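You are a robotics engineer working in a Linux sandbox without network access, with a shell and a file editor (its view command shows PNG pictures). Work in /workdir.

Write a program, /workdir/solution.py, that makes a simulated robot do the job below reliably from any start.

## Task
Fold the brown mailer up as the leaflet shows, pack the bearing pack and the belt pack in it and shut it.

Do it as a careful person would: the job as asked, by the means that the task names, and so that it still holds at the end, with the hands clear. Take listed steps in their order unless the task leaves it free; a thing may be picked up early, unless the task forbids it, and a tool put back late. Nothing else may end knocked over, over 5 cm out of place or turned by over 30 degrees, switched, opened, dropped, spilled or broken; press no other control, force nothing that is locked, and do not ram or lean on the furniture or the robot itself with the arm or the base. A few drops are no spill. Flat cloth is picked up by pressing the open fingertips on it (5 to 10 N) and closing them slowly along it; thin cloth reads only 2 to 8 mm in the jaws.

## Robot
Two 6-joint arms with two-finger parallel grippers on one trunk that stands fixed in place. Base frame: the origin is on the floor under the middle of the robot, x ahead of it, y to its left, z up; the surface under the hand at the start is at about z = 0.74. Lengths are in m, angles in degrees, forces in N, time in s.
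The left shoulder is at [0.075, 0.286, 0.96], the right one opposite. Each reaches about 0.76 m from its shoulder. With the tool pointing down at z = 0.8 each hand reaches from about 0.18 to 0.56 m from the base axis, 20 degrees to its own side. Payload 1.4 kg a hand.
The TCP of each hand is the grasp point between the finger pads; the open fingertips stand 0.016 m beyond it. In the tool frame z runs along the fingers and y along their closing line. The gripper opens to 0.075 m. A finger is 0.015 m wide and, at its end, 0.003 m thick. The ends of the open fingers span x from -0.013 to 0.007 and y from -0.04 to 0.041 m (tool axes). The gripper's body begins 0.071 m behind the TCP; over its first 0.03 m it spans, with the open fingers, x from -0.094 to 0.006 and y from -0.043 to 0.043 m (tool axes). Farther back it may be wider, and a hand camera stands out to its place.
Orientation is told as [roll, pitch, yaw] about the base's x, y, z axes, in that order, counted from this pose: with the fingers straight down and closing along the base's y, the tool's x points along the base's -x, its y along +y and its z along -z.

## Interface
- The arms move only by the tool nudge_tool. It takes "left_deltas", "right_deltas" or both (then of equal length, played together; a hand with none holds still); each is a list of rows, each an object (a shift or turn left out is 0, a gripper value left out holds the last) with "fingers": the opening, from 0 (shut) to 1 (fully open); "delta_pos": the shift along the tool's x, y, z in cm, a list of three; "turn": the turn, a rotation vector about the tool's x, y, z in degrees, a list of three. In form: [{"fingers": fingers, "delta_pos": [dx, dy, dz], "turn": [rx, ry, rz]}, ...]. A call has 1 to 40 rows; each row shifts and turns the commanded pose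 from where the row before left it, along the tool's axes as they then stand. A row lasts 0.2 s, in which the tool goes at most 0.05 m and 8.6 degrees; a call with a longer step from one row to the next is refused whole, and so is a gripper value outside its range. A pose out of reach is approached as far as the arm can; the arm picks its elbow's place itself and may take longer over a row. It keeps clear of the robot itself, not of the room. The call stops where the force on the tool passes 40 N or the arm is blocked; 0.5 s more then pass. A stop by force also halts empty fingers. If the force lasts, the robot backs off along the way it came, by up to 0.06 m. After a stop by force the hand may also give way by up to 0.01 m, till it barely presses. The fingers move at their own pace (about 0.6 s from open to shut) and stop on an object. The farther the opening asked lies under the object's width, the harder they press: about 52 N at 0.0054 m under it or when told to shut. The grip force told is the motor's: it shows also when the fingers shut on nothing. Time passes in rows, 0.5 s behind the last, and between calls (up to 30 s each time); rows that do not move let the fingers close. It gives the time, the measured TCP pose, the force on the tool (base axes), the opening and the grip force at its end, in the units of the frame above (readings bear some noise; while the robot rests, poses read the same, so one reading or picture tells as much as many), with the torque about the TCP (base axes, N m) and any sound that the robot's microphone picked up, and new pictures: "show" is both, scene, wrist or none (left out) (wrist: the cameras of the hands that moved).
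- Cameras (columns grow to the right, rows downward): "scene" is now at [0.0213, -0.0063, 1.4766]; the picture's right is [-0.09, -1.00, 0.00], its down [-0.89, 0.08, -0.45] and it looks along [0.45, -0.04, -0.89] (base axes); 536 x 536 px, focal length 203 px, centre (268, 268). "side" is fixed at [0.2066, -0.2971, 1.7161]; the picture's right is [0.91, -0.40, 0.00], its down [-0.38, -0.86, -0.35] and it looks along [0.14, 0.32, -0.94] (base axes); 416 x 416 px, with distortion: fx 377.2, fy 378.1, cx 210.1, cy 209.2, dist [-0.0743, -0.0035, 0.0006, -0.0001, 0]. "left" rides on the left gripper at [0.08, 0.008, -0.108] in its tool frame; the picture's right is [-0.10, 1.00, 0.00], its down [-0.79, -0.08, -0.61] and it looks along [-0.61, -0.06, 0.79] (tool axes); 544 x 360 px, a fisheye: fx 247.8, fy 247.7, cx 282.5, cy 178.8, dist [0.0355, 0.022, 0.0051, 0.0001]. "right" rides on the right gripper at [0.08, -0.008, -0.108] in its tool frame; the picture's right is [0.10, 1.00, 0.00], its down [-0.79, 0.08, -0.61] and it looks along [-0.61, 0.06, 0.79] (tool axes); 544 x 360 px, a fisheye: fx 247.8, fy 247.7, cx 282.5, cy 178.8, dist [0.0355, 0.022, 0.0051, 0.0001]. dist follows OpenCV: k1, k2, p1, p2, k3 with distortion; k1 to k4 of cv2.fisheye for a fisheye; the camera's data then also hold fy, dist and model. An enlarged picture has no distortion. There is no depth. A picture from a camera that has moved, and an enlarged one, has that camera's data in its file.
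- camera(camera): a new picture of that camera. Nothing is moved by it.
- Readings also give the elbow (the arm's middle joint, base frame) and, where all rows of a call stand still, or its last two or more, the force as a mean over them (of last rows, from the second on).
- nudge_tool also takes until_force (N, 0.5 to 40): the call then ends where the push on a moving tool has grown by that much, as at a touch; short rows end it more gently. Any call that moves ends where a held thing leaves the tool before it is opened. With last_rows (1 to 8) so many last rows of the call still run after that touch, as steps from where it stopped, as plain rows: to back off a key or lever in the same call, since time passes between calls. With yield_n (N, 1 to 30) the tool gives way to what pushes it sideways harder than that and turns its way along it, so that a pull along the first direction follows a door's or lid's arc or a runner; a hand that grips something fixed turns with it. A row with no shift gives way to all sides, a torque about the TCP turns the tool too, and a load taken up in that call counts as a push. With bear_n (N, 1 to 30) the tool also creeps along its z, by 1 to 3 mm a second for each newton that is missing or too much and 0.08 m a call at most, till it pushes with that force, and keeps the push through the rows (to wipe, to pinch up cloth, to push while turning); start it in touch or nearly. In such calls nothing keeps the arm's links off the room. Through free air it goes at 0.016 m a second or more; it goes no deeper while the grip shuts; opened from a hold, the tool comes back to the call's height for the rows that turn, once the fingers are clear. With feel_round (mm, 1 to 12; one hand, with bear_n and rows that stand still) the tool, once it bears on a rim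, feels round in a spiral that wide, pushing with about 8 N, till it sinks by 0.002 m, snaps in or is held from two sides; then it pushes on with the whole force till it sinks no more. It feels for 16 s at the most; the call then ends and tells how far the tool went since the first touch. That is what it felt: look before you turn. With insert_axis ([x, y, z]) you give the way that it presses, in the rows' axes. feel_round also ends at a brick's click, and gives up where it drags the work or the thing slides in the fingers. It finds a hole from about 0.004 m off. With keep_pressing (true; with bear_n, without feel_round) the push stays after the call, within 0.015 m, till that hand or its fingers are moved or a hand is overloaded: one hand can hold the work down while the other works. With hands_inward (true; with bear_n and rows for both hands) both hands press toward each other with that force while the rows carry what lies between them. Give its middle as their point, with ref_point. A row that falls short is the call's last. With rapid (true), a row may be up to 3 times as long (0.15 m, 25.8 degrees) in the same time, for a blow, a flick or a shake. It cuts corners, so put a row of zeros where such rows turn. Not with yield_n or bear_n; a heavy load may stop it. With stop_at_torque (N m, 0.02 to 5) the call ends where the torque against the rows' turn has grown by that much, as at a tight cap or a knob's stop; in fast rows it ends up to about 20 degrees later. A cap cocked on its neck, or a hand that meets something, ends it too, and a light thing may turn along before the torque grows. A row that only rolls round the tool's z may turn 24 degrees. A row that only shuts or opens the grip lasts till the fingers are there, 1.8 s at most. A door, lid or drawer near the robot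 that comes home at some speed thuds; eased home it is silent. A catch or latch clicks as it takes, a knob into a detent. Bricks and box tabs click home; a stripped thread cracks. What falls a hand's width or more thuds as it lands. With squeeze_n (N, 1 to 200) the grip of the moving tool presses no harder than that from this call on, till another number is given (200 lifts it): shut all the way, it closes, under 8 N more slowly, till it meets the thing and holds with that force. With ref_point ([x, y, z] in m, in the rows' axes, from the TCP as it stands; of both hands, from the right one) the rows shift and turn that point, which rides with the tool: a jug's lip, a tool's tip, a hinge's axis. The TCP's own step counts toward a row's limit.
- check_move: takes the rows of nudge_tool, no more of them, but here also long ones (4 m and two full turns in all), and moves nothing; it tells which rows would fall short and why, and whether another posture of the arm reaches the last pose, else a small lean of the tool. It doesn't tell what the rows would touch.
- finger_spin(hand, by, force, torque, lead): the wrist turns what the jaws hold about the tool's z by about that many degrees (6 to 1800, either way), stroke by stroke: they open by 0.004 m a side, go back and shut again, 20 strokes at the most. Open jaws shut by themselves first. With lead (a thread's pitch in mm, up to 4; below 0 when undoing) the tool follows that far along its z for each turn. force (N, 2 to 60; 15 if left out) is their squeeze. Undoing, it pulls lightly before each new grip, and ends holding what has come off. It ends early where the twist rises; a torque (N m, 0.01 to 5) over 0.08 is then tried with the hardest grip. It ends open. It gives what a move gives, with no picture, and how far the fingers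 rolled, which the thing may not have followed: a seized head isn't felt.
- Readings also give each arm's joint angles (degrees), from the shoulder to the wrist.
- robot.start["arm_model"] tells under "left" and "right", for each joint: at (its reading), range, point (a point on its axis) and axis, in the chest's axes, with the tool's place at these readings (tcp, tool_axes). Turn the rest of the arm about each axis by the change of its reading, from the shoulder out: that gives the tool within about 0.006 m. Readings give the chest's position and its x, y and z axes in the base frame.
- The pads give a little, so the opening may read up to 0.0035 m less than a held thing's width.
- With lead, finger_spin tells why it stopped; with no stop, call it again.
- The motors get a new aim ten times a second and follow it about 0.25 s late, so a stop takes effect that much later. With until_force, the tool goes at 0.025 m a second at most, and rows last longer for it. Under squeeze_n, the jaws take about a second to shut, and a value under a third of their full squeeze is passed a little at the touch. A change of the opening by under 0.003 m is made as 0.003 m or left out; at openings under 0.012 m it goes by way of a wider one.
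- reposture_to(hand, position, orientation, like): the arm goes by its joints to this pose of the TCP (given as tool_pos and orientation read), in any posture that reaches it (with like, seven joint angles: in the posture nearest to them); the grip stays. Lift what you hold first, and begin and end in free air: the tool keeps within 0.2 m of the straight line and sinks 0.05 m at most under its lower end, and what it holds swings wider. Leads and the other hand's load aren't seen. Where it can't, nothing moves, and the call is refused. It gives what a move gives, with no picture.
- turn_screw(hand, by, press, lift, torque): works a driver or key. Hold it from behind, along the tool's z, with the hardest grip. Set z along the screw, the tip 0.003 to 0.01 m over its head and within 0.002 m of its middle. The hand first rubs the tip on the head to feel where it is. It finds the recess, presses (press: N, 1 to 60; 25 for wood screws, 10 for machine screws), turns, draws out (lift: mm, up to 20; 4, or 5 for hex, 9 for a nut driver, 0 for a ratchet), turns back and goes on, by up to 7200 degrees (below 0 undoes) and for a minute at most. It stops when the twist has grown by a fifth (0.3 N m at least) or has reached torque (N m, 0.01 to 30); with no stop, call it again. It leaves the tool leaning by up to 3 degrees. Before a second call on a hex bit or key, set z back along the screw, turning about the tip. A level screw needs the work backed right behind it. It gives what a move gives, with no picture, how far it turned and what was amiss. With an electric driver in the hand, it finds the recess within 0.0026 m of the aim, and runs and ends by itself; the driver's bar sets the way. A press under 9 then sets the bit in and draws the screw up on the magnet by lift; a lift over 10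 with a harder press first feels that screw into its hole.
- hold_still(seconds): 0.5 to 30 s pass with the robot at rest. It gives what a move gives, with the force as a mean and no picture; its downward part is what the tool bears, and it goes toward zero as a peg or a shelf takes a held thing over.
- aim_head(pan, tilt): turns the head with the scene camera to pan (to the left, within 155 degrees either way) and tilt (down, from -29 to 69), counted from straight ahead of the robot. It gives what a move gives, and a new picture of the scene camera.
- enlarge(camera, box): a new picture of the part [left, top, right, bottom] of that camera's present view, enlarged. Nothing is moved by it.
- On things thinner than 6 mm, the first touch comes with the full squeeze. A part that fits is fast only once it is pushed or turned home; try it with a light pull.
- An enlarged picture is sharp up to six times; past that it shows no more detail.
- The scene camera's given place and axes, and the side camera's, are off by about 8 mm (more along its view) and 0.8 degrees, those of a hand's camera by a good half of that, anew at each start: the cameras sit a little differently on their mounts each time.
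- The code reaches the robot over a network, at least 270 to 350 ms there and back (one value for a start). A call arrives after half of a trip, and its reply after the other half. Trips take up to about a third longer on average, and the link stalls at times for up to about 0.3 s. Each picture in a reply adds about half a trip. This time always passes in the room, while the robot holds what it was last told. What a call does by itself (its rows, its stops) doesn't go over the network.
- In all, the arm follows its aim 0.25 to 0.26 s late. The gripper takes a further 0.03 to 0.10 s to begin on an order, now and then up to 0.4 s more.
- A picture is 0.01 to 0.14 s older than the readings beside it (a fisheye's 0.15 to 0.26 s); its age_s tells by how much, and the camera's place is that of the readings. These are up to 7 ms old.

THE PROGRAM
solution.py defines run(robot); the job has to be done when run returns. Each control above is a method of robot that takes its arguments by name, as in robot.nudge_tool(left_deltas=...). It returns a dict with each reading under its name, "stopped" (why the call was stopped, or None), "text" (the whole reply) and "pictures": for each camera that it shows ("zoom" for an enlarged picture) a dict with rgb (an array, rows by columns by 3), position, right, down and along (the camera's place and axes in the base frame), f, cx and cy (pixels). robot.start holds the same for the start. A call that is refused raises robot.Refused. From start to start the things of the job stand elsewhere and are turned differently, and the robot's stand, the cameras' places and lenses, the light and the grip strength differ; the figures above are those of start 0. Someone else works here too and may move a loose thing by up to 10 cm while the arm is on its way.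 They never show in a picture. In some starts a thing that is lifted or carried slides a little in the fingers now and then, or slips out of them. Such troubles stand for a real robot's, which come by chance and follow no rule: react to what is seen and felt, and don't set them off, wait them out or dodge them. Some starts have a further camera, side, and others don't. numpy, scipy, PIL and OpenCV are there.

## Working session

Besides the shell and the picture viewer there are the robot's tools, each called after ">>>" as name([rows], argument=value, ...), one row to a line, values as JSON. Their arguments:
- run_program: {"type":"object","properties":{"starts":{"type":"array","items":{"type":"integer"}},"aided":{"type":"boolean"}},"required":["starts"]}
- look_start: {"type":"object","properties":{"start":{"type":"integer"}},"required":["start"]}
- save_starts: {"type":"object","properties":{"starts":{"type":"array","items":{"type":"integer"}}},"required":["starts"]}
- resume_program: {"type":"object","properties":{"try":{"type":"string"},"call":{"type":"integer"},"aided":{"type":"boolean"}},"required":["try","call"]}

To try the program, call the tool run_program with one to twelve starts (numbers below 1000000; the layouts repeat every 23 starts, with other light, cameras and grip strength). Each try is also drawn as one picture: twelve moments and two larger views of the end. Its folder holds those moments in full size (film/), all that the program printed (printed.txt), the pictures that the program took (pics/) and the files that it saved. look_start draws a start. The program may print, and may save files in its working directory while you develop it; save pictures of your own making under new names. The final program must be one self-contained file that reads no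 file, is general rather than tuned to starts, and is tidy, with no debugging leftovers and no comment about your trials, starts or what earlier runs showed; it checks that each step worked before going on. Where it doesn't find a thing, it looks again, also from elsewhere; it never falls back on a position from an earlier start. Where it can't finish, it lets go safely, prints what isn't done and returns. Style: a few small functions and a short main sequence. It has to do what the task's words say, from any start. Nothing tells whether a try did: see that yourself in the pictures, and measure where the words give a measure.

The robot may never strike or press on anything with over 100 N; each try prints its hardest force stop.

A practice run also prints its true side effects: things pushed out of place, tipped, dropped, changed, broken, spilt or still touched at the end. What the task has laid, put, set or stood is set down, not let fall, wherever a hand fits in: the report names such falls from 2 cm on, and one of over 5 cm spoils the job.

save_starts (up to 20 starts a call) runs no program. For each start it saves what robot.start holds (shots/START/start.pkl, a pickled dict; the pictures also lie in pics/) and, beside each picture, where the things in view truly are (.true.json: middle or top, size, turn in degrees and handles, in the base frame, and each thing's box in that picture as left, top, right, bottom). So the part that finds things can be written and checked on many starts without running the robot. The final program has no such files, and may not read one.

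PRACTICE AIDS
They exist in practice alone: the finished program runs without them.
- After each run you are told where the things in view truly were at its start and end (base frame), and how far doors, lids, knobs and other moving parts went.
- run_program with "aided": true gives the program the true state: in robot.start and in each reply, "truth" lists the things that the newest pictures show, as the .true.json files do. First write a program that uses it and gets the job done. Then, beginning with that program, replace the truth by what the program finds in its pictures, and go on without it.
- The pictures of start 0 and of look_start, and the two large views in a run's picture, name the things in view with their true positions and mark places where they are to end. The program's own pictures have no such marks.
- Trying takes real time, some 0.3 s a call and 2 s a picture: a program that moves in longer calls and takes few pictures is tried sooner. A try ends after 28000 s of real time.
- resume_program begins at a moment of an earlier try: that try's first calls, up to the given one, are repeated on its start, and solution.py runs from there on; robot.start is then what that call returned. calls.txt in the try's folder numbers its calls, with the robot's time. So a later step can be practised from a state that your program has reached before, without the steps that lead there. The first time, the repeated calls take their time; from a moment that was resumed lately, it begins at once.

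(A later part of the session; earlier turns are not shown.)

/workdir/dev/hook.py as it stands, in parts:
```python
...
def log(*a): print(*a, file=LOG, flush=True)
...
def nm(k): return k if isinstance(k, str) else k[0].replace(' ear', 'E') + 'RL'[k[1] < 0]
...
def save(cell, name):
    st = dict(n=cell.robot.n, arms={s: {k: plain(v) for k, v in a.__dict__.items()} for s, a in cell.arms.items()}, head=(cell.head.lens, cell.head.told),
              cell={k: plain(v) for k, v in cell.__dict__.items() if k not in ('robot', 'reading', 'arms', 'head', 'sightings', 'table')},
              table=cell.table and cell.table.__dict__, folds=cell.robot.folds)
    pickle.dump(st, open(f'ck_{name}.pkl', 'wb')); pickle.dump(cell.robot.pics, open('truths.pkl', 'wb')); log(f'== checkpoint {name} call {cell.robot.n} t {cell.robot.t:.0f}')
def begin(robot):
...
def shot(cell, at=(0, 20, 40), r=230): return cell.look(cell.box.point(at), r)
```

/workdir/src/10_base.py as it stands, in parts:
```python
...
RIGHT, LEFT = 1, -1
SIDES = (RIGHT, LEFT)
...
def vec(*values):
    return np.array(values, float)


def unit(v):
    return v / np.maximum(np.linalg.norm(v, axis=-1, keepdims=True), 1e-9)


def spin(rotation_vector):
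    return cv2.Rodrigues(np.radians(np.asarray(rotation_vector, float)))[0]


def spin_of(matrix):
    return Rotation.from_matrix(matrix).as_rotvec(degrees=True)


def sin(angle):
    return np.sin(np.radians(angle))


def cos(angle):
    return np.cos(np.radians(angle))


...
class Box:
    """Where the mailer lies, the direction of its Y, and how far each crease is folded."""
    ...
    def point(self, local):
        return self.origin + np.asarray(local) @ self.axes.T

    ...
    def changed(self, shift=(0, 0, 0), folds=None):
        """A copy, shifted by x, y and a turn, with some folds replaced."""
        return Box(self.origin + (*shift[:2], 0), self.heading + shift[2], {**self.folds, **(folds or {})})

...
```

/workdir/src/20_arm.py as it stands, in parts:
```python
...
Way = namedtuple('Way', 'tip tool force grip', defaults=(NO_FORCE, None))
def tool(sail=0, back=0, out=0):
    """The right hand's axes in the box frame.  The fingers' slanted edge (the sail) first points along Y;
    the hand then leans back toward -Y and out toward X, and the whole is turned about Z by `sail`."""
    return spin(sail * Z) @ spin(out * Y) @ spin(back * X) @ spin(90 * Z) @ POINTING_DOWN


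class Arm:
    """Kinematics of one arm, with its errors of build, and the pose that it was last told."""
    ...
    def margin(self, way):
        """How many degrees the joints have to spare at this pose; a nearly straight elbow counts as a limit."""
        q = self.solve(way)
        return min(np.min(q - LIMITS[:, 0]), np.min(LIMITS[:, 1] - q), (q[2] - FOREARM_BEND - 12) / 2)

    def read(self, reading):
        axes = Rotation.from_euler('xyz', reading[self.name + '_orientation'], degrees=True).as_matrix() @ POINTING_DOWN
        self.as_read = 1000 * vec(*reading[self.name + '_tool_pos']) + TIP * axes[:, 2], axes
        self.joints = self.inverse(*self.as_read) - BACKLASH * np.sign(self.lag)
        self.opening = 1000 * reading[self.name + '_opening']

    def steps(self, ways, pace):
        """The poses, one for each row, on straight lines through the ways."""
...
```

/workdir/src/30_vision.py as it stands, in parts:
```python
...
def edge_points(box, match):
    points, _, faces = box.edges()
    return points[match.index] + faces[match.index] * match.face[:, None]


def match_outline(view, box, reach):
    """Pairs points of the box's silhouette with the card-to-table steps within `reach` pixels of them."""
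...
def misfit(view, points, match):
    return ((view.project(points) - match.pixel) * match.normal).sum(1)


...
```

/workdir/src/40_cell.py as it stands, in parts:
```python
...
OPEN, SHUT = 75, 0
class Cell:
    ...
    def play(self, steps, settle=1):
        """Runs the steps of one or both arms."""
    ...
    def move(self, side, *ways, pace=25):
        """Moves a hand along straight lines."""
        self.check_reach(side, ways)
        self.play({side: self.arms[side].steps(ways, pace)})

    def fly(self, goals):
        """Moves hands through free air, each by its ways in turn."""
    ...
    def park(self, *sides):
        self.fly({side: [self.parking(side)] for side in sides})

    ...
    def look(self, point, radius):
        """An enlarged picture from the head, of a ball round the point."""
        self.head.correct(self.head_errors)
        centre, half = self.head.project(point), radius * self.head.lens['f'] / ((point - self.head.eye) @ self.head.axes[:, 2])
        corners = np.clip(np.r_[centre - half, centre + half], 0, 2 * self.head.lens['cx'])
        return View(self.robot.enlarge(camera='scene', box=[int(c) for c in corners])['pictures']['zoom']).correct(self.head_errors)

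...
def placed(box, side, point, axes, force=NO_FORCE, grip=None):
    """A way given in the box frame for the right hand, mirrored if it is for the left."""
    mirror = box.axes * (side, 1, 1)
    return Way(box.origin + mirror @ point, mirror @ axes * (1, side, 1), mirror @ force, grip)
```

```bash
cd /workdir; cat src/30_vision.py src/40_cell.py src/50_setup.py; cat dev/hook.py dev/mk.py /tmp/ld.py dev/sheet.py
```

```text
# ---------------------------------------------------------------- pictures

class View:
    """A picture with its camera.  `red` and `blue` are log colour ratios, counted from the table's green."""

    def __init__(self, picture, arm=None):
        self.lens = {key: picture.get(key) for key in ('f', 'fy', 'cx', 'cy', 'dist', 'model')}
        self.told = 1000 * vec(*picture['position']), np.c_[picture['right'], picture['down'], picture['along']]
        self.arm, self.joints, self.hand = arm, arm and arm.joints, arm and arm.as_read
        self.eye, self.axes = self.told
        logs = np.log(cv2.GaussianBlur(picture['rgb'].astype('float32'), (0, 0), 0.7) + 4)
        self.light, red, blue = logs[..., 1], logs[..., 0] - logs[..., 1], logs[..., 2] - logs[..., 1]
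        green = (self.light > 3.7) & (red < 0.08) & (red > -0.3) & (blue < -0.08) & (blue > -0.5)
        table = (np.median(red[green]), np.median(blue[green])) if green.sum() > 500 else (-0.1, -0.3)
        self.red, self.blue = red - table[0], blue - table[1]

    def correct(self, errors):
        """Sets the camera's true place, from its arm's errors or from its own shift and turn."""
        eye, axes = self.told
        if self.arm:
            (told_tip, told_tool), (tip, true_tool) = self.hand, self.arm.pose(self.joints, errors)
            eye = tip + true_tool @ ((eye - told_tip) @ told_tool + errors[4])
            self.eye, self.axes = eye, true_tool @ spin(errors[5]) @ told_tool.T @ axes
        else:
            self.eye, self.axes = eye + errors[0], spin(errors[1]) @ axes
        return self

    def project(self, points):
        x, y, z = np.moveaxis((points - self.eye) @ self.axes, -1, 0)
        lens = self.lens
        if lens['model'] == 'fisheye':
            radius = np.hypot(x, y) + 1e-9
            angle = np.arctan2(radius, z)
            scale = angle * np.polyval([*lens['dist'][::-1], 1], angle ** 2) / radius
        else:
            scale = 1 / np.maximum(z, 1)
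        return np.stack([lens['cx'] + lens['f'] * x * scale, lens['cy'] + (lens['fy'] or lens['f']) * y * scale], -1)

    def sample(self, pixels, *channels):
        where = [pixels[..., 1] - 0.5, pixels[..., 0] - 0.5]
        return [map_coordinates(getattr(self, name), where, order=1, cval=np.nan) for name in channels or ('red', 'blue', 'light')]


def is_table(red, blue, light):
    return (abs(red) < 0.1) & (abs(blue) < 0.12) & (light > 3.3)


def is_card(red, blue, light):
    return (red > 0.29) & (red < 0.62) & (blue < -0.06) & (blue > -0.42) & (light > 3.2)


CELL = 3
GRID = np.stack(np.meshgrid(np.arange(-100, 900, CELL), np.arange(-900, 800, CELL), indexing='ij'), -1)


def from_above(view, height):
    """The view's colours on a level grid."""
    return view.sample(view.project(np.dstack([GRID, np.full(GRID.shape[:2], height)])))


def search_blank(view, table):
    """The place and heading at which the flat blank fits the picture best, and the share of it that does."""
    colours = from_above(view, table + CARD)
    evidence = is_card(*colours).astype('float32') - is_table(*colours)
    half, best = 80, (0, None)
    for heading in range(0, 360, 4):
        box = Box((0, 0, 0), heading)
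        shape = np.zeros((2 * half + 1, 2 * half + 1), 'float32')
        for panel in PANELS.values():
            corners = (panel.outline - MIDDLE[:2]) @ box.axes[:2, :2].T / CELL + half
            cv2.fillPoly(shape, [np.round(corners[:, ::-1]).astype('int32')], 1)
        scores = cv2.filter2D(evidence, -1, 2 * shape - cv2.dilate(shape, np.ones((11, 11))), borderType=cv2.BORDER_CONSTANT)
        cell = np.unravel_index(scores.argmax(), scores.shape)
        if scores[cell] / shape.sum() > best[0]:
            best = scores[cell] / shape.sum(), Box(vec(*GRID[cell], table) - box.point(MIDDLE), heading)
    return best


Match = namedtuple('Match', 'index face normal pixel')


def edge_points(box, match):
    points, _, faces = box.edges()
    return points[match.index] + faces[match.index] * match.face[:, None]


def match_outline(view, box, reach):
    """Pairs points of the box's silhouette with the card-to-table steps within `reach` pixels of them."""
    points, outward, faces = box.edges()
    pixels = view.project(points)
    along = unit(view.project(points + np.cross(outward, faces)) - pixels)
    normal = along[:, ::-1] * (1, -1)
    normal *= np.sign(((view.project(points + outward) - pixels) * normal).sum(1, keepdims=True))
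    face = CARD / 2 * np.sign(((view.project(points + faces) - pixels) * normal).sum(1))
    points = points + faces * face[:, None]
    index = np.flatnonzero(np.isinf(box.first_hit(view.eye, points + 3 * outward)) & np.isinf(box.first_hit(view.eye, points + 7 * outward)))
    pixels, normal, offsets = view.project(points[index]), normal[index], np.arange(-reach - 3, reach + 3.1, 0.5)
    colours = view.sample(pixels[:, None] + normal[:, None] * offsets[:, None])
    red = np.nan_to_num(colours[0])
    step = np.where(is_card(*colours)[:, :-12] & is_table(*colours)[:, 12:], red[:, 4:-8] - red[:, 8:-4], 0)
    near = abs(offsets[6:-6] - offsets[6:-6][(step - 0.002 * abs(offsets[6:-6])).argmax(1), None]) < 2.1
    weight = np.maximum(step * near, 0) ** 2
    found = weight.max(1) > 0.08 ** 2
    offset = (weight @ offsets[6:-6])[found] / weight.sum(1)[found] + 0.35
    return Match(index[found], face[index][found], normal[found], pixels[found] + normal[found] * offset[:, None])


def misfit(view, points, match):
    return ((view.project(points) - match.pixel) * match.normal).sum(1)


def sight_blank(view, box):
    """Finds the flat blank's outline in a view whose camera is known only roughly: its points and their pixels."""
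    probe, nudge = copy.copy(view), np.zeros(6)

    def residuals(nudge):
        probe.eye, probe.axes = view.eye + nudge[:3], spin(nudge[3:]) @ view.axes
        return np.r_[misfit(probe, points, match), nudge / (15, 15, 15, 4, 4, 4)]

    for reach in (40, 25, 12, 6, 3, 3):
        match = match_outline(probe, box, reach)
        points = edge_points(box, match)
        nudge = least_squares(residuals, nudge, loss='cauchy', f_scale=max(0.7, reach / 5)).x
        errors = residuals(nudge)[:-6]
    good = abs(errors) < 1.5
    if good.sum() < 70 or good.mean() < 0.8:
        return None
    keep = np.flatnonzero(good)[::max(1, good.sum() // 90)]
    return box.local(points[keep]), Match(*(part[keep] for part in match))


ARM_DOUBT = vec([1, 1.5, 1.5], [2.5, 2.5, 2.5], [5, 5, 5], [1, 1, 1], [4, 4, 4], [0.5, 0.5, 0.5])
HEAD_DOUBT = vec([10, 10, 15], [0.9, 0.9, 0.9])


def adjust(sightings, arms, head_errors, table):
    """Fits the arms' and cameras' errors, the table's height and the blank's places to all sightings.
    Each sighting is (box, view, points of the blank, match).  Returns the head's errors and the last box."""
    boxes = list({id(box): box for box, *_ in sightings}.values())
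    doubts = np.vstack([HEAD_DOUBT, ARM_DOUBT, ARM_DOUBT, [[60, 60, 20]] * len(boxes)])

    def unpack(values):
        rows = values[1:].reshape(-1, 3) * doubts
        placed = {id(box): Box((*box.origin[:2] + shift[:2], table + 5 * values[0]), box.heading + shift[2])
                  for box, shift in zip(boxes, rows[14:])}
        return {None: rows[:2], arms[RIGHT]: rows[2:8], arms[LEFT]: rows[8:14]}, placed

    def residuals(values):
        errors, placed = unpack(values)
        return np.concatenate([values] + [
            (0.3 if view.arm else 0.6) * misfit(view.correct(errors[view.arm]), placed[id(box)].point(points), match)
            for box, view, points, match in sightings])

    known = np.vstack([head_errors, arms[RIGHT].errors, arms[LEFT].errors, np.zeros((len(boxes), 3))])
    errors, placed = unpack(least_squares(residuals, np.r_[0, (known / doubts).ravel()], max_nfev=8).x)
    for arm in arms.values():
        arm.errors = errors[arm]
    return errors[None], placed[id(boxes[-1])]


# ---------------------------------------------------------------- the robot

OPEN, SHUT = 75, 0


class Cell:
    """The robot, and what is known of the table and the mailer."""

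    def __init__(self, robot):
        self.robot, self.reading = robot, robot.start
        self.arms = {side: Arm(side) for side in SIDES}
        self.head, self.head_errors = View(robot.start['pictures']['scene']), np.zeros((2, 3))
        self.box = self.table = None
        self.sightings = []
        self.note(robot.start)

    def note(self, reading):
        self.reading = reading
        for arm in self.arms.values():
            arm.read(reading)

    def play(self, steps, settle=1):
        """Runs the steps of one or both arms."""
        count = max(map(len, steps.values())) + settle
        plans = {side: self.arms[side].rows(part + part[-1:] * (count - len(part))) for side, part in steps.items()}
        for first in range(0, count, 40):
            reply = self.robot.nudge_tool(**{self.arms[side].name + '_deltas': [row for row, _ in plan[first:first + 40]]
                                             for side, plan in plans.items()})
            for side, plan in plans.items():
                arm = self.arms[side]
                arm.command, arm.aim, arm.lag = plan[:first + 40][-1][1]
            self.note(reply)
            if reply['stopped'] or re.search('short', reply['text']):
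                self.withdraw()
                raise Failed(f'a move was cut short: {reply["stopped"] or "out of reach"}')

    def check_reach(self, side, ways):
        if min(self.arms[side].margin(way) for way in ways) < 2:
            raise Failed(f'the {self.arms[side].name} hand cannot reach its work')

    def move(self, side, *ways, pace=25):
        """Moves a hand along straight lines."""
        self.check_reach(side, ways)
        self.play({side: self.arms[side].steps(ways, pace)})

    def fly(self, goals):
        """Moves hands through free air, each by its ways in turn."""
        steps, starts = {}, {}
        for side, ways in goals.items():
            self.check_reach(side, ways)
            arm, steps[side] = copy.copy(self.arms[side]), []
            for way in ways:
                steps[side] += arm.glide(way)
                arm.aim = way
            starts[side] = arm.solve(steps[side][-3:][0]) if len(steps[side]) > 2 else arm.joints
        self.play(steps, settle=2)
        for side, start in starts.items():
            self.arms[side].learn_lag(self.arms[side].joints - start)

    def parking(self, side):
        return Way(vec(225, -300 * side, 930), POINTING_DOWN)

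    def park(self, *sides):
        self.fly({side: [self.parking(side)] for side in sides})

    def repose(self, side):
        """Sends a hand to its parking pose by its joints, which also makes its command known."""
        arm, way = self.arms[side], self.parking(side)
        like = list(arm.solve(way))
        self.note(self.robot.reposture_to(hand=arm.name, position=list((way.tip + TIP * Z) / 1000), orientation=[0, 0, 0],
                                          like=like[:2] + [0] + like[2:]))
        arm.command, arm.aim = (way.tip + TIP * Z, way.tool), Way(*arm.pose())
        arm.lag = np.clip(arm.inverse(way.tip, way.tool) - arm.joints, *arm.lags[::-1])

    def withdraw(self):
        """Draws both hands back along their fingers and parks them, wherever they were stopped."""
        for side, arm in self.arms.items():
            if arm.pose()[0][2] < 900:
                self.note(self.robot.nudge_tool(**{arm.name + '_deltas': [{'delta_pos': [0, 0, -2.5]}] * 5}))
            self.repose(side)

    def look(self, point, radius):
        """An enlarged picture from the head, of a ball round the point."""
        self.head.correct(self.head_errors)
        centre, half = self.head.project(point), radius * self.head.lens['f'] / ((point - self.head.eye) @ self.head.axes[:, 2])
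        corners = np.clip(np.r_[centre - half, centre + half], 0, 2 * self.head.lens['cx'])
        return View(self.robot.enlarge(camera='scene', box=[int(c) for c in corners])['pictures']['zoom']).correct(self.head_errors)

    def look_from_hand(self, side):
        arm = self.arms[side]
        return View(self.robot.camera(camera=arm.name)['pictures'][arm.name], arm).correct(arm.errors)


def placed(box, side, point, axes, force=NO_FORCE, grip=None):
    """A way given in the box frame for the right hand, mirrored if it is for the left."""
    mirror = box.axes * (side, 1, 1)
    return Way(box.origin + mirror @ point, mirror @ axes * (1, side, 1), mirror @ force, grip)


# ---------------------------------------------------------------- getting ready

def find_blank(cell):
    """Finds the flat blank from the head, turning the head to other directions if need be."""
    for pan in (None, -10, -50, 30):
        if pan is not None:
            cell.head = View(cell.robot.aim_head(pan=pan, tilt=62)['pictures']['scene'])
        share, box = search_blank(View(cell.robot.camera(camera='scene')['pictures']['scene']), 740)
        if share > 0.5:
            view = cell.look(box.point(MIDDLE), 270)
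            sighting = sight_blank(view, box)
            if sighting:
                cell.sightings.append((box, view, *sighting))
                return recalibrate(cell)
    raise Failed('the flat mailer was not found')


def recalibrate(cell):
    last = cell.sightings[-1][0]
    cell.head_errors, cell.box = adjust(cell.sightings, cell.arms, cell.head_errors, 740)
    cell.sightings = [(cell.box if box is last else box, *rest) for box, *rest in cell.sightings]
    for arm in cell.arms.values():
        arm.aim = Way(*arm.pose())


LOOKOUTS = [((50, -50, 140), tool(0, 0, 0)), ((110, -20, 120), tool(10, 0, 35)), ((70, 10, 110), tool(90, 35, 0)),
            ((50, -70, 120), tool(55, 0, -15)), ((30, -70, 130), tool(-5, 30, 0))]


def calibrate(cell, side, lookouts):
    """Looks at the blank from the hand in several postures and fits the arm's errors.  Returns the views."""
    arm, views = cell.arms[side], []
    toward = (cell.box.point(MIDDLE) - arm.shoulder) * (1, 1, 0)
    spot = arm.shoulder + unit(toward) * np.clip(np.linalg.norm(toward) - 30, 360, 450)
    frame = Box((*spot[:2], cell.box.origin[2]), bearing(*toward[:2]) - 40 * side)
    for point, axes in lookouts:
        cell.fly({side: [placed(frame, side, point, axes, grip=OPEN)]})
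        views.append(cell.look_from_hand(side))
        sighting = sight_blank(views[-1], cell.box)
        if sighting:
            cell.sightings.append((cell.box, views[-1], *sighting))
            if sum(view.arm is arm for _, view, *_ in cell.sightings) == 1:
                recalibrate(cell)
    cell.park(side)
    recalibrate(cell)
    return views


# ================================================================ dev harness
import pickle, base64, time
np.set_printoptions(precision=1, suppress=True, linewidth=220)
LOG = open('log.txt', 'w')
def log(*a): print(*a, file=LOG, flush=True)
SHORT = {'front wall': 'front', 'back wall': 'back', 'tuck flap': 'tuck', 'lid': 'lid'}
for _s, _n in ((1, 'right'), (-1, 'left')):
    SHORT.update({f'{_n} {a}': (b, _s) for a, b in (('front ear', 'front ear'), ('back ear', 'back ear'), ('lid wing', 'wing'), ('outer wall', 'outer'), ('wall top', 'rim'), ('inner wall', 'inner'))})
def nm(k): return k if isinstance(k, str) else k[0].replace(' ear', 'E') + 'RL'[k[1] < 0]
class Spy:
    def __init__(s, robot, n=0): s.r = robot; s.start = robot.start; s.Refused = robot.Refused; s.n = n; s.folds = {}; s.things = {}; s.cell = None; s.t = 0; s.pics = []
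    def __getattr__(s, k):
        def call(**kw):
            r = getattr(s.r, k)(**kw); s.n += 1; s.t = r.get('t', s.t)
            ex = [l for l in r['text'].split('\n') if re.search('sound|short|heard|click|thud|slip|left the', l)]
            if ex or r['stopped']: log('  !!', s.n, r['stopped'], ex)
            t = r.get('truth')
            if t and r.get('pictures'):
                now = {}
                for e in (t['things'] if isinstance(t, dict) else t):
                    n = e['name'].replace('brown mailer ', ''); s.things[n] = e
                    if n in SHORT: now[SHORT[n]] = e['now']
                s.folds.update(now); m = s.things.get('brown mailer')
                if m: log(f'  [{s.n}] TRUE', m['centre'], m['yaw'] + 90, 'tilt', m['tilt'], ' '.join(f'{nm(k)}={v:.0f}' for k, v in now.items() if abs(v) > 2))
                s.pics.append((s.n, dict(s.folds), now, copy.deepcopy({k: v for k, v in s.things.items() if k not in SHORT})))
            return r
        return call
_play = Cell.play
def play(self, steps, **kw):
    _play(self, steps, **kw)
    if VERBOSE:
        for side in steps:
            a = self.arms[side]; b = self.box or Box((0, 0, 740), 90); t = a.pose()[0]
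            log(f'{self.robot.n} {self.robot.t:.0f}s {a.name[0]} aim', b.local(a.aim.tip).round(0), 'err', (t - a.aim.tip) @ b.axes, 'F', (vec(*self.reading[a.name + '_force']) @ b.axes).round(0), f'o {a.opening:.1f}')
Cell.play = play
VERBOSE = True
def plain(o):
    if isinstance(o, Way): return ('Way', tuple(o))
    if isinstance(o, Box): return ('Box', o.origin, o.heading, o.folds)
    return ('raw', o)
def unplain(o): return Way(*o[1]) if o[0] == 'Way' else Box(*o[1:]) if o[0] == 'Box' else o[1]
def save(cell, name):
    st = dict(n=cell.robot.n, arms={s: {k: plain(v) for k, v in a.__dict__.items()} for s, a in cell.arms.items()}, head=(cell.head.lens, cell.head.told),
              cell={k: plain(v) for k, v in cell.__dict__.items() if k not in ('robot', 'reading', 'arms', 'head', 'sightings', 'table')},
              table=cell.table and cell.table.__dict__, folds=cell.robot.folds)
    pickle.dump(st, open(f'ck_{name}.pkl', 'wb')); pickle.dump(cell.robot.pics, open('truths.pkl', 'wb')); log(f'== checkpoint {name} call {cell.robot.n} t {cell.robot.t:.0f}')
def begin(robot):
    if STATE is None: return Cell(Spy(robot))
    import zlib
    st = pickle.loads(zlib.decompress(base64.b64decode(STATE))); cell = Cell.__new__(Cell); cell.robot = Spy(robot, st['n']); cell.robot.folds = st['folds']; cell.reading = robot.start; cell.sightings = []
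    cell.arms = {s: Arm(s) for s in SIDES}
    for s in SIDES: cell.arms[s].__dict__.update({k: unplain(v) for k, v in st['arms'][s].items()})
    cell.__dict__.update({k: unplain(v) for k, v in st['cell'].items()})
    cell.head = View.__new__(View); cell.head.lens, cell.head.told = st['head']; cell.head.arm = None
    cell.table = None
    if st['table']: cell.table = Table.__new__(Table); cell.table.__dict__.update(st['table'])
    return cell
def shot(cell, at=(0, 20, 40), r=230): return cell.look(cell.box.point(at), r)
"""python3 dev/mk.py experiment.py [RUN checkpoint] -> solution.py (dev build)"""
import sys,glob,base64,zlib,pickle
src=''.join(open(f).read() for f in sorted(glob.glob('/workdir/src/*.py')))
state='None'
if len(sys.argv)>2:
    run=glob.glob(f'/workdir/runs/{sys.argv[2]}*')[-1]; raw=open(f'{run}/ck_{sys.argv[3]}.pkl','rb').read()
    state=repr(base64.b64encode(zlib.compress(raw)).decode()); print('resume',run.split('/')[-1],'call',pickle.loads(raw)['n'])
out=src+open('/workdir/dev/hook.py').read()+f'\nSTATE = {state}\n'+open(sys.argv[1]).read()
compile(out,'solution.py','exec'); open('/workdir/solution.py','w').write(out)
import os,pickle,time,glob,json,sys; os.chdir('/tmp')
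for f in sorted(glob.glob('/workdir/src/*.py')): exec(compile(open(f).read(),f,'exec'))
np.set_printoptions(precision=1,suppress=True,linewidth=200)
import sys,glob,os,numpy as np
from PIL import Image,ImageDraw
run=sorted(glob.glob('/workdir/runs/*'))[-1] if sys.argv[1]=='-' else glob.glob(f'/workdir/runs/{sys.argv[1]}*')[0]
pat=sys.argv[2] if len(sys.argv)>2 else ''
fs=sorted(f for f in glob.glob(run+'/pics/*.png') if any(p in os.path.basename(f) for p in pat.split(',')) and not os.path.basename(f).startswith('000'))
if len(sys.argv)>3: fs=eval('fs['+sys.argv[3]+']')
cols=int(sys.argv[4]) if len(sys.argv)>4 else 3
w=int(sys.argv[5]) if len(sys.argv)>5 else 480
ims=[Image.open(f).convert('RGB') for f in fs]
ims=[i.resize((w,int(i.height*w/i.width)),Image.LANCZOS) for i in ims]
hs=[max(i.height for i in ims[k:k+cols]) for k in range(0,len(ims),cols)]
W=Image.new('RGB',(cols*w,sum(hs)))
for k,(f,i) in enumerate(zip(fs,ims)):
    a=np.array(i)/255.; i=Image.fromarray((np.clip(a*1.25,0,1)**0.75*255).astype('uint8'))
    ImageDraw.Draw(i).text((3,3),os.path.basename(f),fill=(255,255,0)); W.paste(i,((k%cols)*w,sum(hs[:k//cols])))
W.save('/tmp/a.png'); print(run,len(fs))
```

View /workdir/start0/pics/000_scene.png

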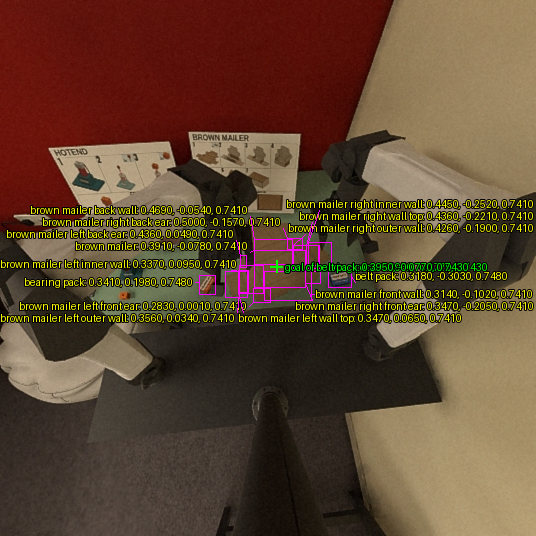

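```bash
cd /workdir; cat dev/x.py; cat runs/017_start21/log.txt; ls runs/017_start21 runs/017_start21/pics; cat shots/21/pics/000_scene.true.json | head -c 3000
```

```text
def run(robot):
    cell = begin(robot)
    for s in SIDES: cell.repose(s)
    find_blank(cell); log(cell.box.origin, cell.box.heading)
    V = []
    for s in SIDES:
        V += calibrate(cell, s, LOOKOUTS); log(len(cell.sightings), cell.box.origin, cell.box.heading, cell.head_errors.ravel(), cell.arms[s].errors.ravel())
    log([round(float(np.std(misfit(v.correct(v.arm.errors if v.arm else cell.head_errors), b.point(p), m))), 2) for b, v, p, m in cell.sightings])
    V.append(View(cell.robot.camera(camera='scene')['pictures']['scene']).correct(cell.head_errors))
    pickle.dump([(v.lens, v.eye, v.axes, v.red.astype('float16'), v.blue.astype('float16'), v.light.astype('float16')) for v in V], open('views.pkl', 'wb'))
    save(cell, 'cal')
  [3] TRUE [0.459, 0.015, 0.741] -9.0 tilt 0 
  [4] TRUE [0.459, 0.015, 0.741] -9.0 tilt 0 
[462.6  17.1 740.8] 351.6996760899217
5 8s r aim [117. -71. 140.] err [-4.8 -1.8 -2.7] F [ 6. -6. -2.] o 74.9
  [6] TRUE [0.459, 0.015, 0.741] -9.0 tilt 0 
7 11s r aim [173. -32. 120.] err [ 3.8 -1.1 -3.7] F [-0.  7. -2.] o 74.9
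  [8] TRUE [0.459, 0.015, 0.741] -9.0 tilt 0 
9 15s r aim [132.  -4. 110.] err [ 2.   0.7 -2.7] F [-3.  7. -0.] o 74.9
  [10] TRUE [0.459, 0.015, 0.741] -9.0 tilt 0 
11 18s r aim [116. -85. 120.] err [ 0.6 -0.6 -0.5] F [ 8. -4. -1.] o 74.9
  [12] TRUE [0.459, 0.015, 0.741] -9.0 tilt 0 
13 22s r aim [ 96. -87. 130.] err [ 0.6  1.  -0.2] F [-5.  6.  1.] o 74.9
  [14] TRUE [0.459, 0.015, 0.741] -9.0 tilt 0 
15 26s r aim [ 347. -182.  189.] err [-2.7 -0.4  2.1] F [-2.  3.  3.] o 74.9
6 [459.2  19.2 740.4] 351.5490453120992 [-3.5  2.9 -8.  -0.9 -0.8 -0.1] [-0.   0.7 -0.4 -0.4 -1.9 -3.   0.9 -0.8  0.5  0.3 -0.4 -0.  -2.6  2.  -0.6  0.2  0.1 -0.2]
16 29s l aim [-67. -88. 140.] err [-1.  -1.8 -4.5] F [-4. -7. -2.] o 74.9
  [17] TRUE [0.459, 0.015, 0.741] -9.0 tilt 0 
18 33s l aim [-133.  -73.  120.] err [-1.7 -2.4 -2.1] F [-1.  9. -0.] o 74.9
  [19] TRUE [0.459, 0.015, 0.741] -9.0 tilt 0 
20 37s l aim [-103.  -33.  110.] err [-2.5 -3.2 -2.7] F [-1.  9.  0.] o 74.9
  [21] TRUE [0.459, 0.015, 0.741] -9.0 tilt 0 
22 40s l aim [ -62. -105.  120.] err [ 0.6  0.1 -1.9] F [-7. -7. -1.] o 74.9
  [23] TRUE [0.459, 0.015, 0.741] -9.0 tilt 0 
24 44s l aim [ -43. -100.  130.] err [-0.6 -1.5  0.9] F [4. 7. 0.] o 74.9
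  [25] TRUE [0.459, 0.015, 0.741] -9.0 tilt 0 
26 48s l aim [-244. -270.  190.] err [ 3.1 -0.4  1.8] F [2. 5. 1.] o 74.9
11 [456.4  20.  739.9] 351.69731858674345 [-6.2  2.8 -8.3 -0.9 -0.8  0. ] [-0.6  1.   0.4  1.6 -0.6 -0.1  2.4  0.2  0.7 -0.4 -0.7  0.6 -3.3 -1.8  2.4  0.2 -0.3  0.1]
[0.35, 0.54, 0.44, 0.54, 0.41, 0.35, 0.38, 0.4, 0.32, 0.32, 0.4]
  [27] TRUE [0.459, 0.015, 0.741] -9.0 tilt 0 
== checkpoint cal call 27 t 48
runs/017_start21:
calls.txt
ck_cal.pkl
film
film.png
log.txt
pics
printed.txt
solution.py
truths.pkl
views.pkl

runs/017_start21/pics:
000_left.json
000_left.png
000_right.json
000_right.png
000_scene.json
000_scene.png
000_side.json
000_side.png
003_scene.json
003_scene.png
004_zoom.json
004_zoom.png
006_right.json
006_right.png
009_right.json
009_right.png
011_right.json
011_right.png
014_right.json
014_right.png
016_right.json
016_right.png
020_left.json
020_left.png
023_left.json
023_left.png
025_left.json
025_left.png
028_left.json
028_left.png
030_left.json
030_left.png
033_scene.json
033_scene.png
{"time_s": 0.0, "things": [{"name": "brown mailer", "centre": [0.459, 0.015, 0.741], "size": [0.176, 0.105, 0.003], "yaw": -99.0, "tilt": 0, "foot_top_z": [0.74, 0.743], "box": [229, 263, 279, 292]}, {"name": "bearing pack", "centre": [0.484, 0.314, 0.748], "size": [0.064, 0.038, 0.017], "yaw": -34.0, "tilt": 0, "foot_top_z": [0.74, 0.757], "box": [164, 265, 181, 284]}, {"name": "brown mailer inside", "top": [0.463, 0.014, 0.743], "size": [0.132, 0.078], "yaw": -99.0}, {"name": "belt pack", "centre": [0.551, -0.329, 0.748], "size": [0.07, 0.048, 0.017], "yaw": 99.0, "tilt": 0, "foot_top_z": [0.74, 0.757], "box": [335, 246, 351, 259]}, {"name": "brown mailer left front ear", "centre": [0.398, 0.134, 0.741], "handles": [[0.404, 0.151, 0.741]], "moves":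 "turns", "axis": [0.99, -0.16, 0.0], "pivot": [0.392, 0.112, 0.741], "now": -0.0, "shut_open": [90.0, 0.0], "box": [214, 287, 229, 301]}, {"name": "brown mailer front wall", "centre": [0.379, 0.028, 0.741], "moves": "turns", "axis": [0.16, 0.99, 0.0], "pivot": [0.408, 0.023, 0.741], "now": 0.0, "shut_open": [90.0, 0.0], "box": [226, 287, 276, 307]}, {"name": "brown mailer right front ear", "centre": [0.363, -0.079, 0.741], "handles": [[0.364, -0.097, 0.741]], "moves": "turns", "axis": [-0.99, 0.16, 0.0], "pivot": [0.365, -0.056, 0.741], "now": -0.0, "shut_open": [90.0, 0.0], "box": [275, 293, 289, 307]}, {"name": "brown mailer left outer wall", "centre": [0.478, 0.131, 0.741], "moves": "turns", "axis": [0.99, -0.16, 0.0], "pivot": [0.474, 0.102, 0.741], "now": -0.0, "shut_open": [90.0, 0.0], "box": [213, 262, 226, 288]}, {"name": "brown mailer left wall top", "centre": [0.484, 0.163, 0.741], "moves": "turns", "axis": [0.99, -0.16, 0.0], "pivot": [0.483, 0.159, 0.741], "now": 0.0, "shut_open": [90.0, 0.0]}, {"name": "brown mailer left inner wall", "centre": [0.489, 0.194, 0.741], "handles": [[0.492, 0.214, 0.741]], "moves": "turns", "axis": [0.99, -0.16, 0.0], "pivot": [0.484, 0.166, 0.741], "now": 0.0, "shut_open": [90.0, 0.0], "box": [198, 273, 214, 285]}, {"name": "brown mailer right wall top", "centre": [0.435, -0.133, 0.741], "moves": "turns", "axis": [-0.99, 0.16, 0.0], "pivot": [0.436, -0.13, 0.741], "now": 0.0, "shut_open": [90.0, 0.0], "box": [293, 270, 296, 293]}, {"name": "brown mailer right inner wall", "centre": [0.43, -0.165, 0.741], "handles": [[0.427, -0.185, 0.741]], "moves": "turns", "axis": [-0.99, 0.16, 0.0], "pivot": [0.435, -0.136, 0.741], "now": 0.0, "shut_open": [90.0, 0.0], "box": [295, 270, 312, 294]}, {"name": "brown mailer right outer wall", "centre":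 [0.44, -0.101, 0.741], "moves": "turns", "axis": [-0.99, 0.16, 0.0], "pivot": [0.445, -0.072, 0.741], "now": -0.0, "shut_open": [90.0, 0.0], "box": [277, 267, 295, 294]}, {"name": "brown mailer left back ear", "centre": [0.556, 0.108, 0.741], "handles": [[0.555, 0.126, 0.741]], "moves": "turns", "axis": [0.99, -0.16, 0.0], "pivot": [0.554, 0.085, 0.741], "now": 0.0, "shut_open": [90.0, 0.0]}, {"name": "brown mailer right back 
```

```bash
cd /workdir; ls pics runs/003_start4/pics runs/004_start6/pics | head -60
```

```text
pics:

runs/003_start4/pics:
000_left.json
000_left.png
000_right.json
000_right.png
000_scene.json
000_scene.png
000_side.json
000_side.png
001_zoom.json
001_zoom.png
002_zoom.json
002_zoom.png
003_zoom.json
003_zoom.png
004_zoom.json
004_zoom.png
005_zoom.json
005_zoom.png

runs/004_start6/pics:
000_left.json
000_left.png
000_right.json
000_right.png
000_scene.json
000_scene.png
000_side.json
000_side.png
```

View /workdir/runs/017_start21/pics/004_zoom.png

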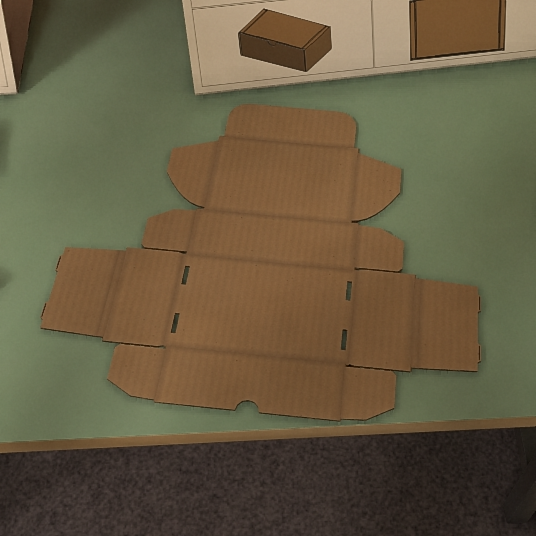

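```bash
cd /workdir; python3 dev/sheet.py 003 zoom : 3 500
```

```text
/workdir/runs/003_start4 5
```

View /tmp/a.png

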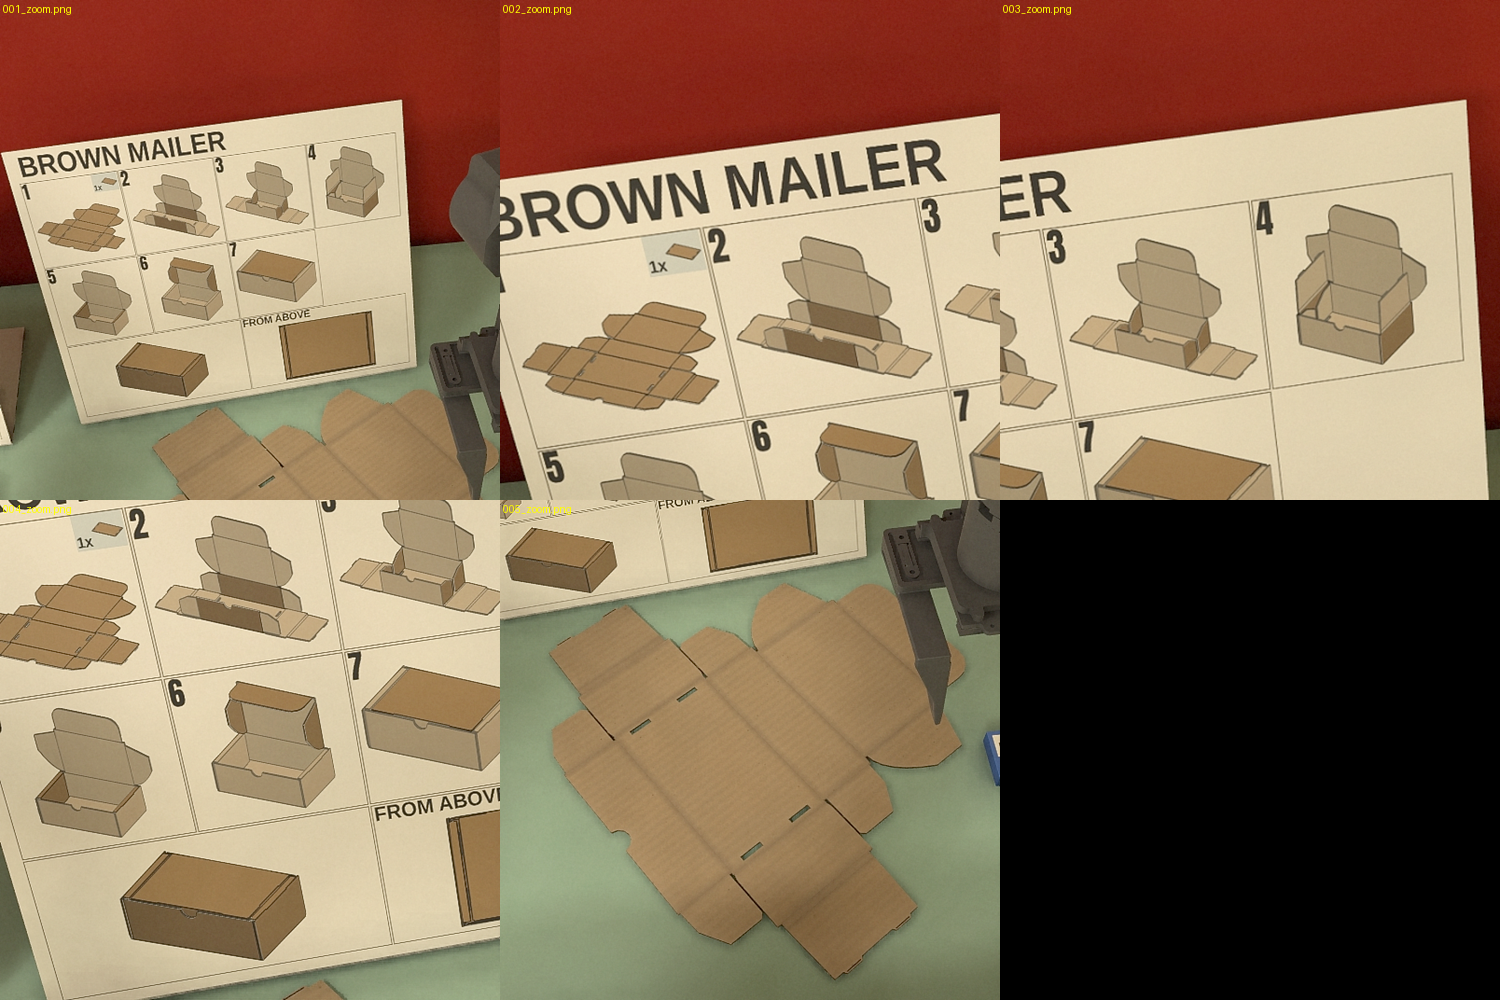

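```bash
cd /workdir; cat > /tmp/reach.py <<'EOF'
exec(open('/tmp/ld.py').read())
arms={s:Arm(s) for s in SIDES}
def m(side,p,t,xs=(315,360,410),y=0,h=0):
    return [int(arms[side].margin(placed(Box((x,y,740),h),side,vec(*p),t))) for x in xs]
EOF
cat > /tmp/t1.py <<'EOF'
exec(open('/tmp/reach.py').read())
for b in (0,10,20,30,40): print('tuck catch back',b,m(1,(87,228,0),tool(0,b,8)))
for th in (15,30,60,90,120,155):
    for b,o in ((0,55),(15,55),(30,55),(15,35)):
        print(th,(b,o),m(1,(52,52+170*cos(th),170*sin(th)),tool(0,b,o)),end='  ')
    print()
for p in ((40,0,3),(140,0,3)):
  for b in (20,30,45): print('holder',p,b,m(-1,p,tool(90,b,0)))
EOF
python3 /tmp/t1.py
```

```text
tuck catch back 0 [-6, -6, -6]
tuck catch back 10 [10, -6, -6]
tuck catch back 20 [22, 10, -6]
tuck catch back 30 [31, 22, 8]
tuck catch back 40 [37, 30, 20]
15 (0, 55) [13, -6, -6]  15 (15, 55) [31, 21, 4]  15 (30, 55) [40, 33, 24]  15 (15, 35) [26, 15, -6]  
30 (0, 55) [18, -2, -6]  30 (15, 55) [33, 25, 11]  30 (30, 55) [43, 36, 27]  30 (15, 35) [28, 18, -6]  
60 (0, 55) [30, 20, 1]  60 (15, 55) [42, 35, 25]  60 (30, 55) [47, 44, 37]  60 (15, 35) [35, 28, 17]  
90 (0, 55) [35, 34, 26]  90 (15, 55) [44, 43, 39]  90 (30, 55) [30, 40, 48]  90 (15, 35) [45, 39, 32]  
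120 (0, 55) [37, 36, 35]  120 (15, 55) [23, 33, 44]  120 (30, 55) [11, 19, 30]  120 (15, 35) [37, 46, 45]  
155 (0, 55) [17, 28, 36]  155 (15, 55) [3, 13, 24]  155 (30, 55) [-6, 1, 11]  155 (15, 35) [16, 24, 34]  
holder (40, 0, 3) 20 [46, 41, 34]
holder (40, 0, 3) 30 [48, 45, 38]
holder (40, 0, 3) 45 [38, 49, 43]
holder (140, 0, 3) 20 [41, 48, 41]
holder (140, 0, 3) 30 [37, 48, 43]
holder (140, 0, 3) 45 [33, 43, 42]
```

```bash
cd /workdir; cat > dev/x.py <<'EOF'
def track(cell, names=()):
    view = cell.look(cell.box.point((0, 30, 20)), 260)
    box = cell.box
    for reach in (25, 12, 6, 3, 3):
        match = match_outline(view, box, reach)
        def moved(v): return box.changed(v[:3], {n: box.folds.get(n, 0) + d for n, d in zip(names, v[3:])})
        v = least_squares(lambda v: np.r_[misfit(view, edge_points(moved(v), match), match), v / 20], np.zeros(3 + len(names)), loss='cauchy', f_scale=max(0.7, reach / 5)).x
        box = moved(v)
    e = misfit(view, edge_points(box, match), match)
    cell.box = box
    log('  seen', box.origin, f'{box.heading:.1f}', {nm(k): round(v) for k, v in box.folds.items()}, len(e), f'{np.median(abs(e)):.2f}')

def two_drag(cell, goal):
    t = tool(90, 20, 0); b = cell.box
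    cell.fly({s: [placed(b, s, vec(125, 0, 40), t, grip=SHUT)] for s in SIDES})
    cell.play({s: cell.arms[s].steps([placed(b, s, vec(125, 0, 10), t), placed(b, s, vec(125, 0, 4), t, -6 * Z)], 15) for s in SIDES})
    st = {}
    for s in SIDES:
        a, c = placed(b, s, vec(125, 0, 4), t, -6 * Z), placed(goal, s, vec(125, 0, 4), t, -6 * Z)
        f = unit(c.tip - a.tip) * 2.1
        st[s] = [Way(a.tip + (c.tip - a.tip) * k, a.tool @ spin(spin_of(a.tool.T @ c.tool) * k), a.force + f) for k in np.linspace(0.1, 1, 10)]
    cell.play(st)
    cell.play({s: cell.arms[s].steps([placed(goal, s, vec(125, 0, 40), t)], 15) for s in SIDES})
    cell.park(*SIDES); cell.box = goal; track(cell)

def run(robot):
    cell = begin(robot)
    two_drag(cell, Box((408, 0, cell.box.origin[2]), 0))
    save(cell, 'placed')
    b = cell.box; R = lambda *a, **k: placed(b, RIGHT, *a, **k); L = lambda *a, **k: placed(b, LEFT, *a, **k)
    th, tc = tool(90, 30, 0), tool(0, 33, 8)
    cell.fly({LEFT: [L(vec(40, 0, 40), th, grip=OPEN)], RIGHT: [R(vec(88, 228, 40), tc, grip=SHUT)]})
    cell.move(LEFT, L(vec(40, 0, 12), th), L(vec(40, 0, 6), th, -22 * Z), pace=15)
    cell.move(RIGHT, R(vec(88, 228, 10), tc), R(vec(88, 228, 2), tc, -2 * Z), pace=12)
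    cell.move(RIGHT, R(vec(75, 228, 2), tc, -2 * Z), R(vec(75, 228, 2), tc, vec(-5, 0, -1)), pace=5)
    shot(cell, (40, 150, 0), 150)
    for a in ((1, 2, 4, 6, 9, 12), (16, 20, 25, 30), (35, 40, 45, 50, 55, 60)):
        cell.move(RIGHT, *[R(vec(75, 52.5 + 175 * cos(k), 3 + 175 * sin(k)), tc, vec(-5, -1 * sin(k), 1 * cos(k))) for k in a])
        shot(cell, (0, 100, 40), 230)
    cell.move(RIGHT, R(vec(160, 52.5 + 175 * cos(60), 3 + 175 * sin(60)), tc))
    shot(cell)
    save(cell, 'lifted')
EOF
python3 dev/mk.py dev/x.py 017_start21 cal
```

```text
resume 017_start21 call 27
```

>>> resume_program(try="017_start21", call=27, aided=true)

```text
start 21: the program crashed; ended at 77 s after 12 calls; force stops 1, the hardest at 40 N; side effects: none; picture: runs/018_start21/film.png
truly, at the start (base frame, m): brown mailer middle [0.459, 0.015, 0.741], turned -99.0 degrees; bearing pack middle [0.484, 0.314, 0.748], turned -34.0 degrees; brown mailer inside top [0.463, 0.014, 0.743], turned -99.0 degrees; belt pack middle [0.551, -0.329, 0.748], turned 99.0 degrees; brown mailer left front ear middle [0.398, 0.134, 0.741], turned to -0.0 degrees (shut 90.0, open 0.0); brown mailer front wall middle [0.379, 0.028, 0.741], turned to 0.0 degrees (shut 90.0, open 0.0); brown mailer right front ear middle [0.363, -0.079, 0.741], turned to -0.0 degrees (shut 90.0, open 0.0); brown mailer left outer wall middle [0.478, 0.131, 0.741], turned to -0.0 degrees (shut 90.0, open 0.0); brown mailer left wall top middle [0.484, 0.163, 0.741], turned to 0.0 degrees (shut 90.0, open 0.0); brown mailer left inner wall middle [0.489, 0.194, 0.741], turned to 0.0 degrees (shut 90.0, open 0.0); brown mailer right wall top middle [0.435, -0.133, 0.741], turned to 0.0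 degrees (shut 90.0, open 0.0); brown mailer right inner wall middle [0.43, -0.165, 0.741], turned to 0.0 degrees (shut 90.0, open 0.0); brown mailer right outer wall middle [0.44, -0.101, 0.741], turned to -0.0 degrees (shut 90.0, open 0.0); brown mailer left back ear middle [0.556, 0.108, 0.741], turned to 0.0 degrees (shut 90.0, open 0.0); brown mailer right back ear middle [0.521, -0.105, 0.741], turned to 0.0 degrees (shut 90.0, open 0.0); brown mailer back wall middle [0.54, 0.002, 0.741], turned to -0.0 degrees (shut 90.0, open 0.0)
truly, at the end (base frame, m): brown mailer middle [0.425, 0.004, 0.742], turned -94.0 degrees; bearing pack middle [0.484, 0.314, 0.748], turned -34.0 degrees; brown mailer inside top [0.429, 0.003, 0.743], turned -94.0 degrees; belt pack middle [0.551, -0.329, 0.748], turned 99.0 degrees; brown mailer left front ear middle [0.352, 0.116, 0.742], turned to 0.0 degrees (shut 90.0, open 0.0); brown mailer right inner wall middle [0.413, -0.178, 0.742], turned to -0.0 degrees (shut 90.0, open 0.0); brown mailer right front ear middle [0.338, -0.099, 0.742], turned to 0.0 degrees (shut 90.0, open 0.0); brown mailer left inner wall middle [0.437, 0.185, 0.742], turned to -0.0 degrees (shut 90.0, open 0.0); brown mailer right wall top middle [0.415, -0.146, 0.742], turned to 0.8 degrees (shut 90.0, open 0.0); brown mailer left wall top middle [0.435, 0.153, 0.742], turned to 0.7 degrees (shut 90.0, open 0.0); brown mailer right outer wall middle [0.417, -0.114, 0.742], turned to 0.0 degrees (shut 90.0, open 0.0); brown mailer left outer wall middle [0.433, 0.121, 0.742], turned to 0.3 degrees (shut 90.0, open 0.0); silicone sock middle [0.423, 0.498, 0.75], turned -90.0 degrees; brown mailer front wall middle [0.344, 0.009, 0.742], turned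 to 0.1 degrees (shut 90.0, open 0.0); brown mailer right back ear middle [0.498, -0.109, 0.742], turned to 0.0 degrees (shut 90.0, open 0.0); brown mailer left back ear middle [0.512, 0.106, 0.742], turned to 0.0 degrees (shut 90.0, open 0.0)
truly, parts that move: brown mailer left front ear turns from 90 (shut) to 0 (open) degrees: -0 at the start, -0 to -0 on the way, 0 at the end; brown mailer front wall turns from 90 (shut) to 0 (open) degrees: 0 at the start, 0 to 0.1 on the way, 0.1 at the end; brown mailer right front ear turns from 90 (shut) to 0 (open) degrees: -0 at the start, -0 to -0 on the way, 0 at the end; brown mailer left outer wall turns from 90 (shut) to 0 (open) degrees: -0 at the start, -0.1 to 0.3 on the way, 0.3 at the end; brown mailer left wall top turns from 90 (shut) to 0 (open) degrees: 0 at the start, 0 to 0.7 on the way, 0.7 at the end; brown mailer left inner wall turns from 90 (shut) to 0 (open) degrees: 0 at the start, 0 to 0 on the way, -0 at the end; brown mailer right wall top turns from 90 (shut) to 0 (open) degrees: 0 at the start, 0 to 0.8 on the way, 0.8 at the end; brown mailer right inner wall turns from 90 (shut) to 0 (open) degrees: 0 at the start, 0 to 0 on the way, -0 at the end
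Traceback (most recent call last):
  File "solution.py", line 693, in run
    cell.move(LEFT, L(vec(40, 0, 12), th), L(vec(40, 0, 6), th, -22 * Z), pace=15)
    ~~~~~~~~~^^^^^^^^^^^^^^^^^^^^^^^^^^^^^^^^^^^^^^^^^^^^^^^^^^^^^^^^^^^^^^^^^^^^^
  File "solution.py", line 497, in move
    self.play({side: self.arms[side].steps(ways, pace)})
    ~~~~~~~~~^^^^^^^^^^^^^^^^^^^^^^^^^^^^^^^^^^^^^^^^^^^
  File "solution.py", line 630, in play
    _play(self, steps, **kw)
    ~~~~~^^^^^^^^^^^^^^^^^^^
  File "solution.py", line 488, in play
    raise Failed(f'a move was cut short: {reply["stopped"] or "out of reach"}')
<run_path>.Failed: a move was cut short: stopped in row 5 (left hand): the force on the tool passed its limit at 40 N (the readings are from after the stop); the commanded pose is now the measured one
```

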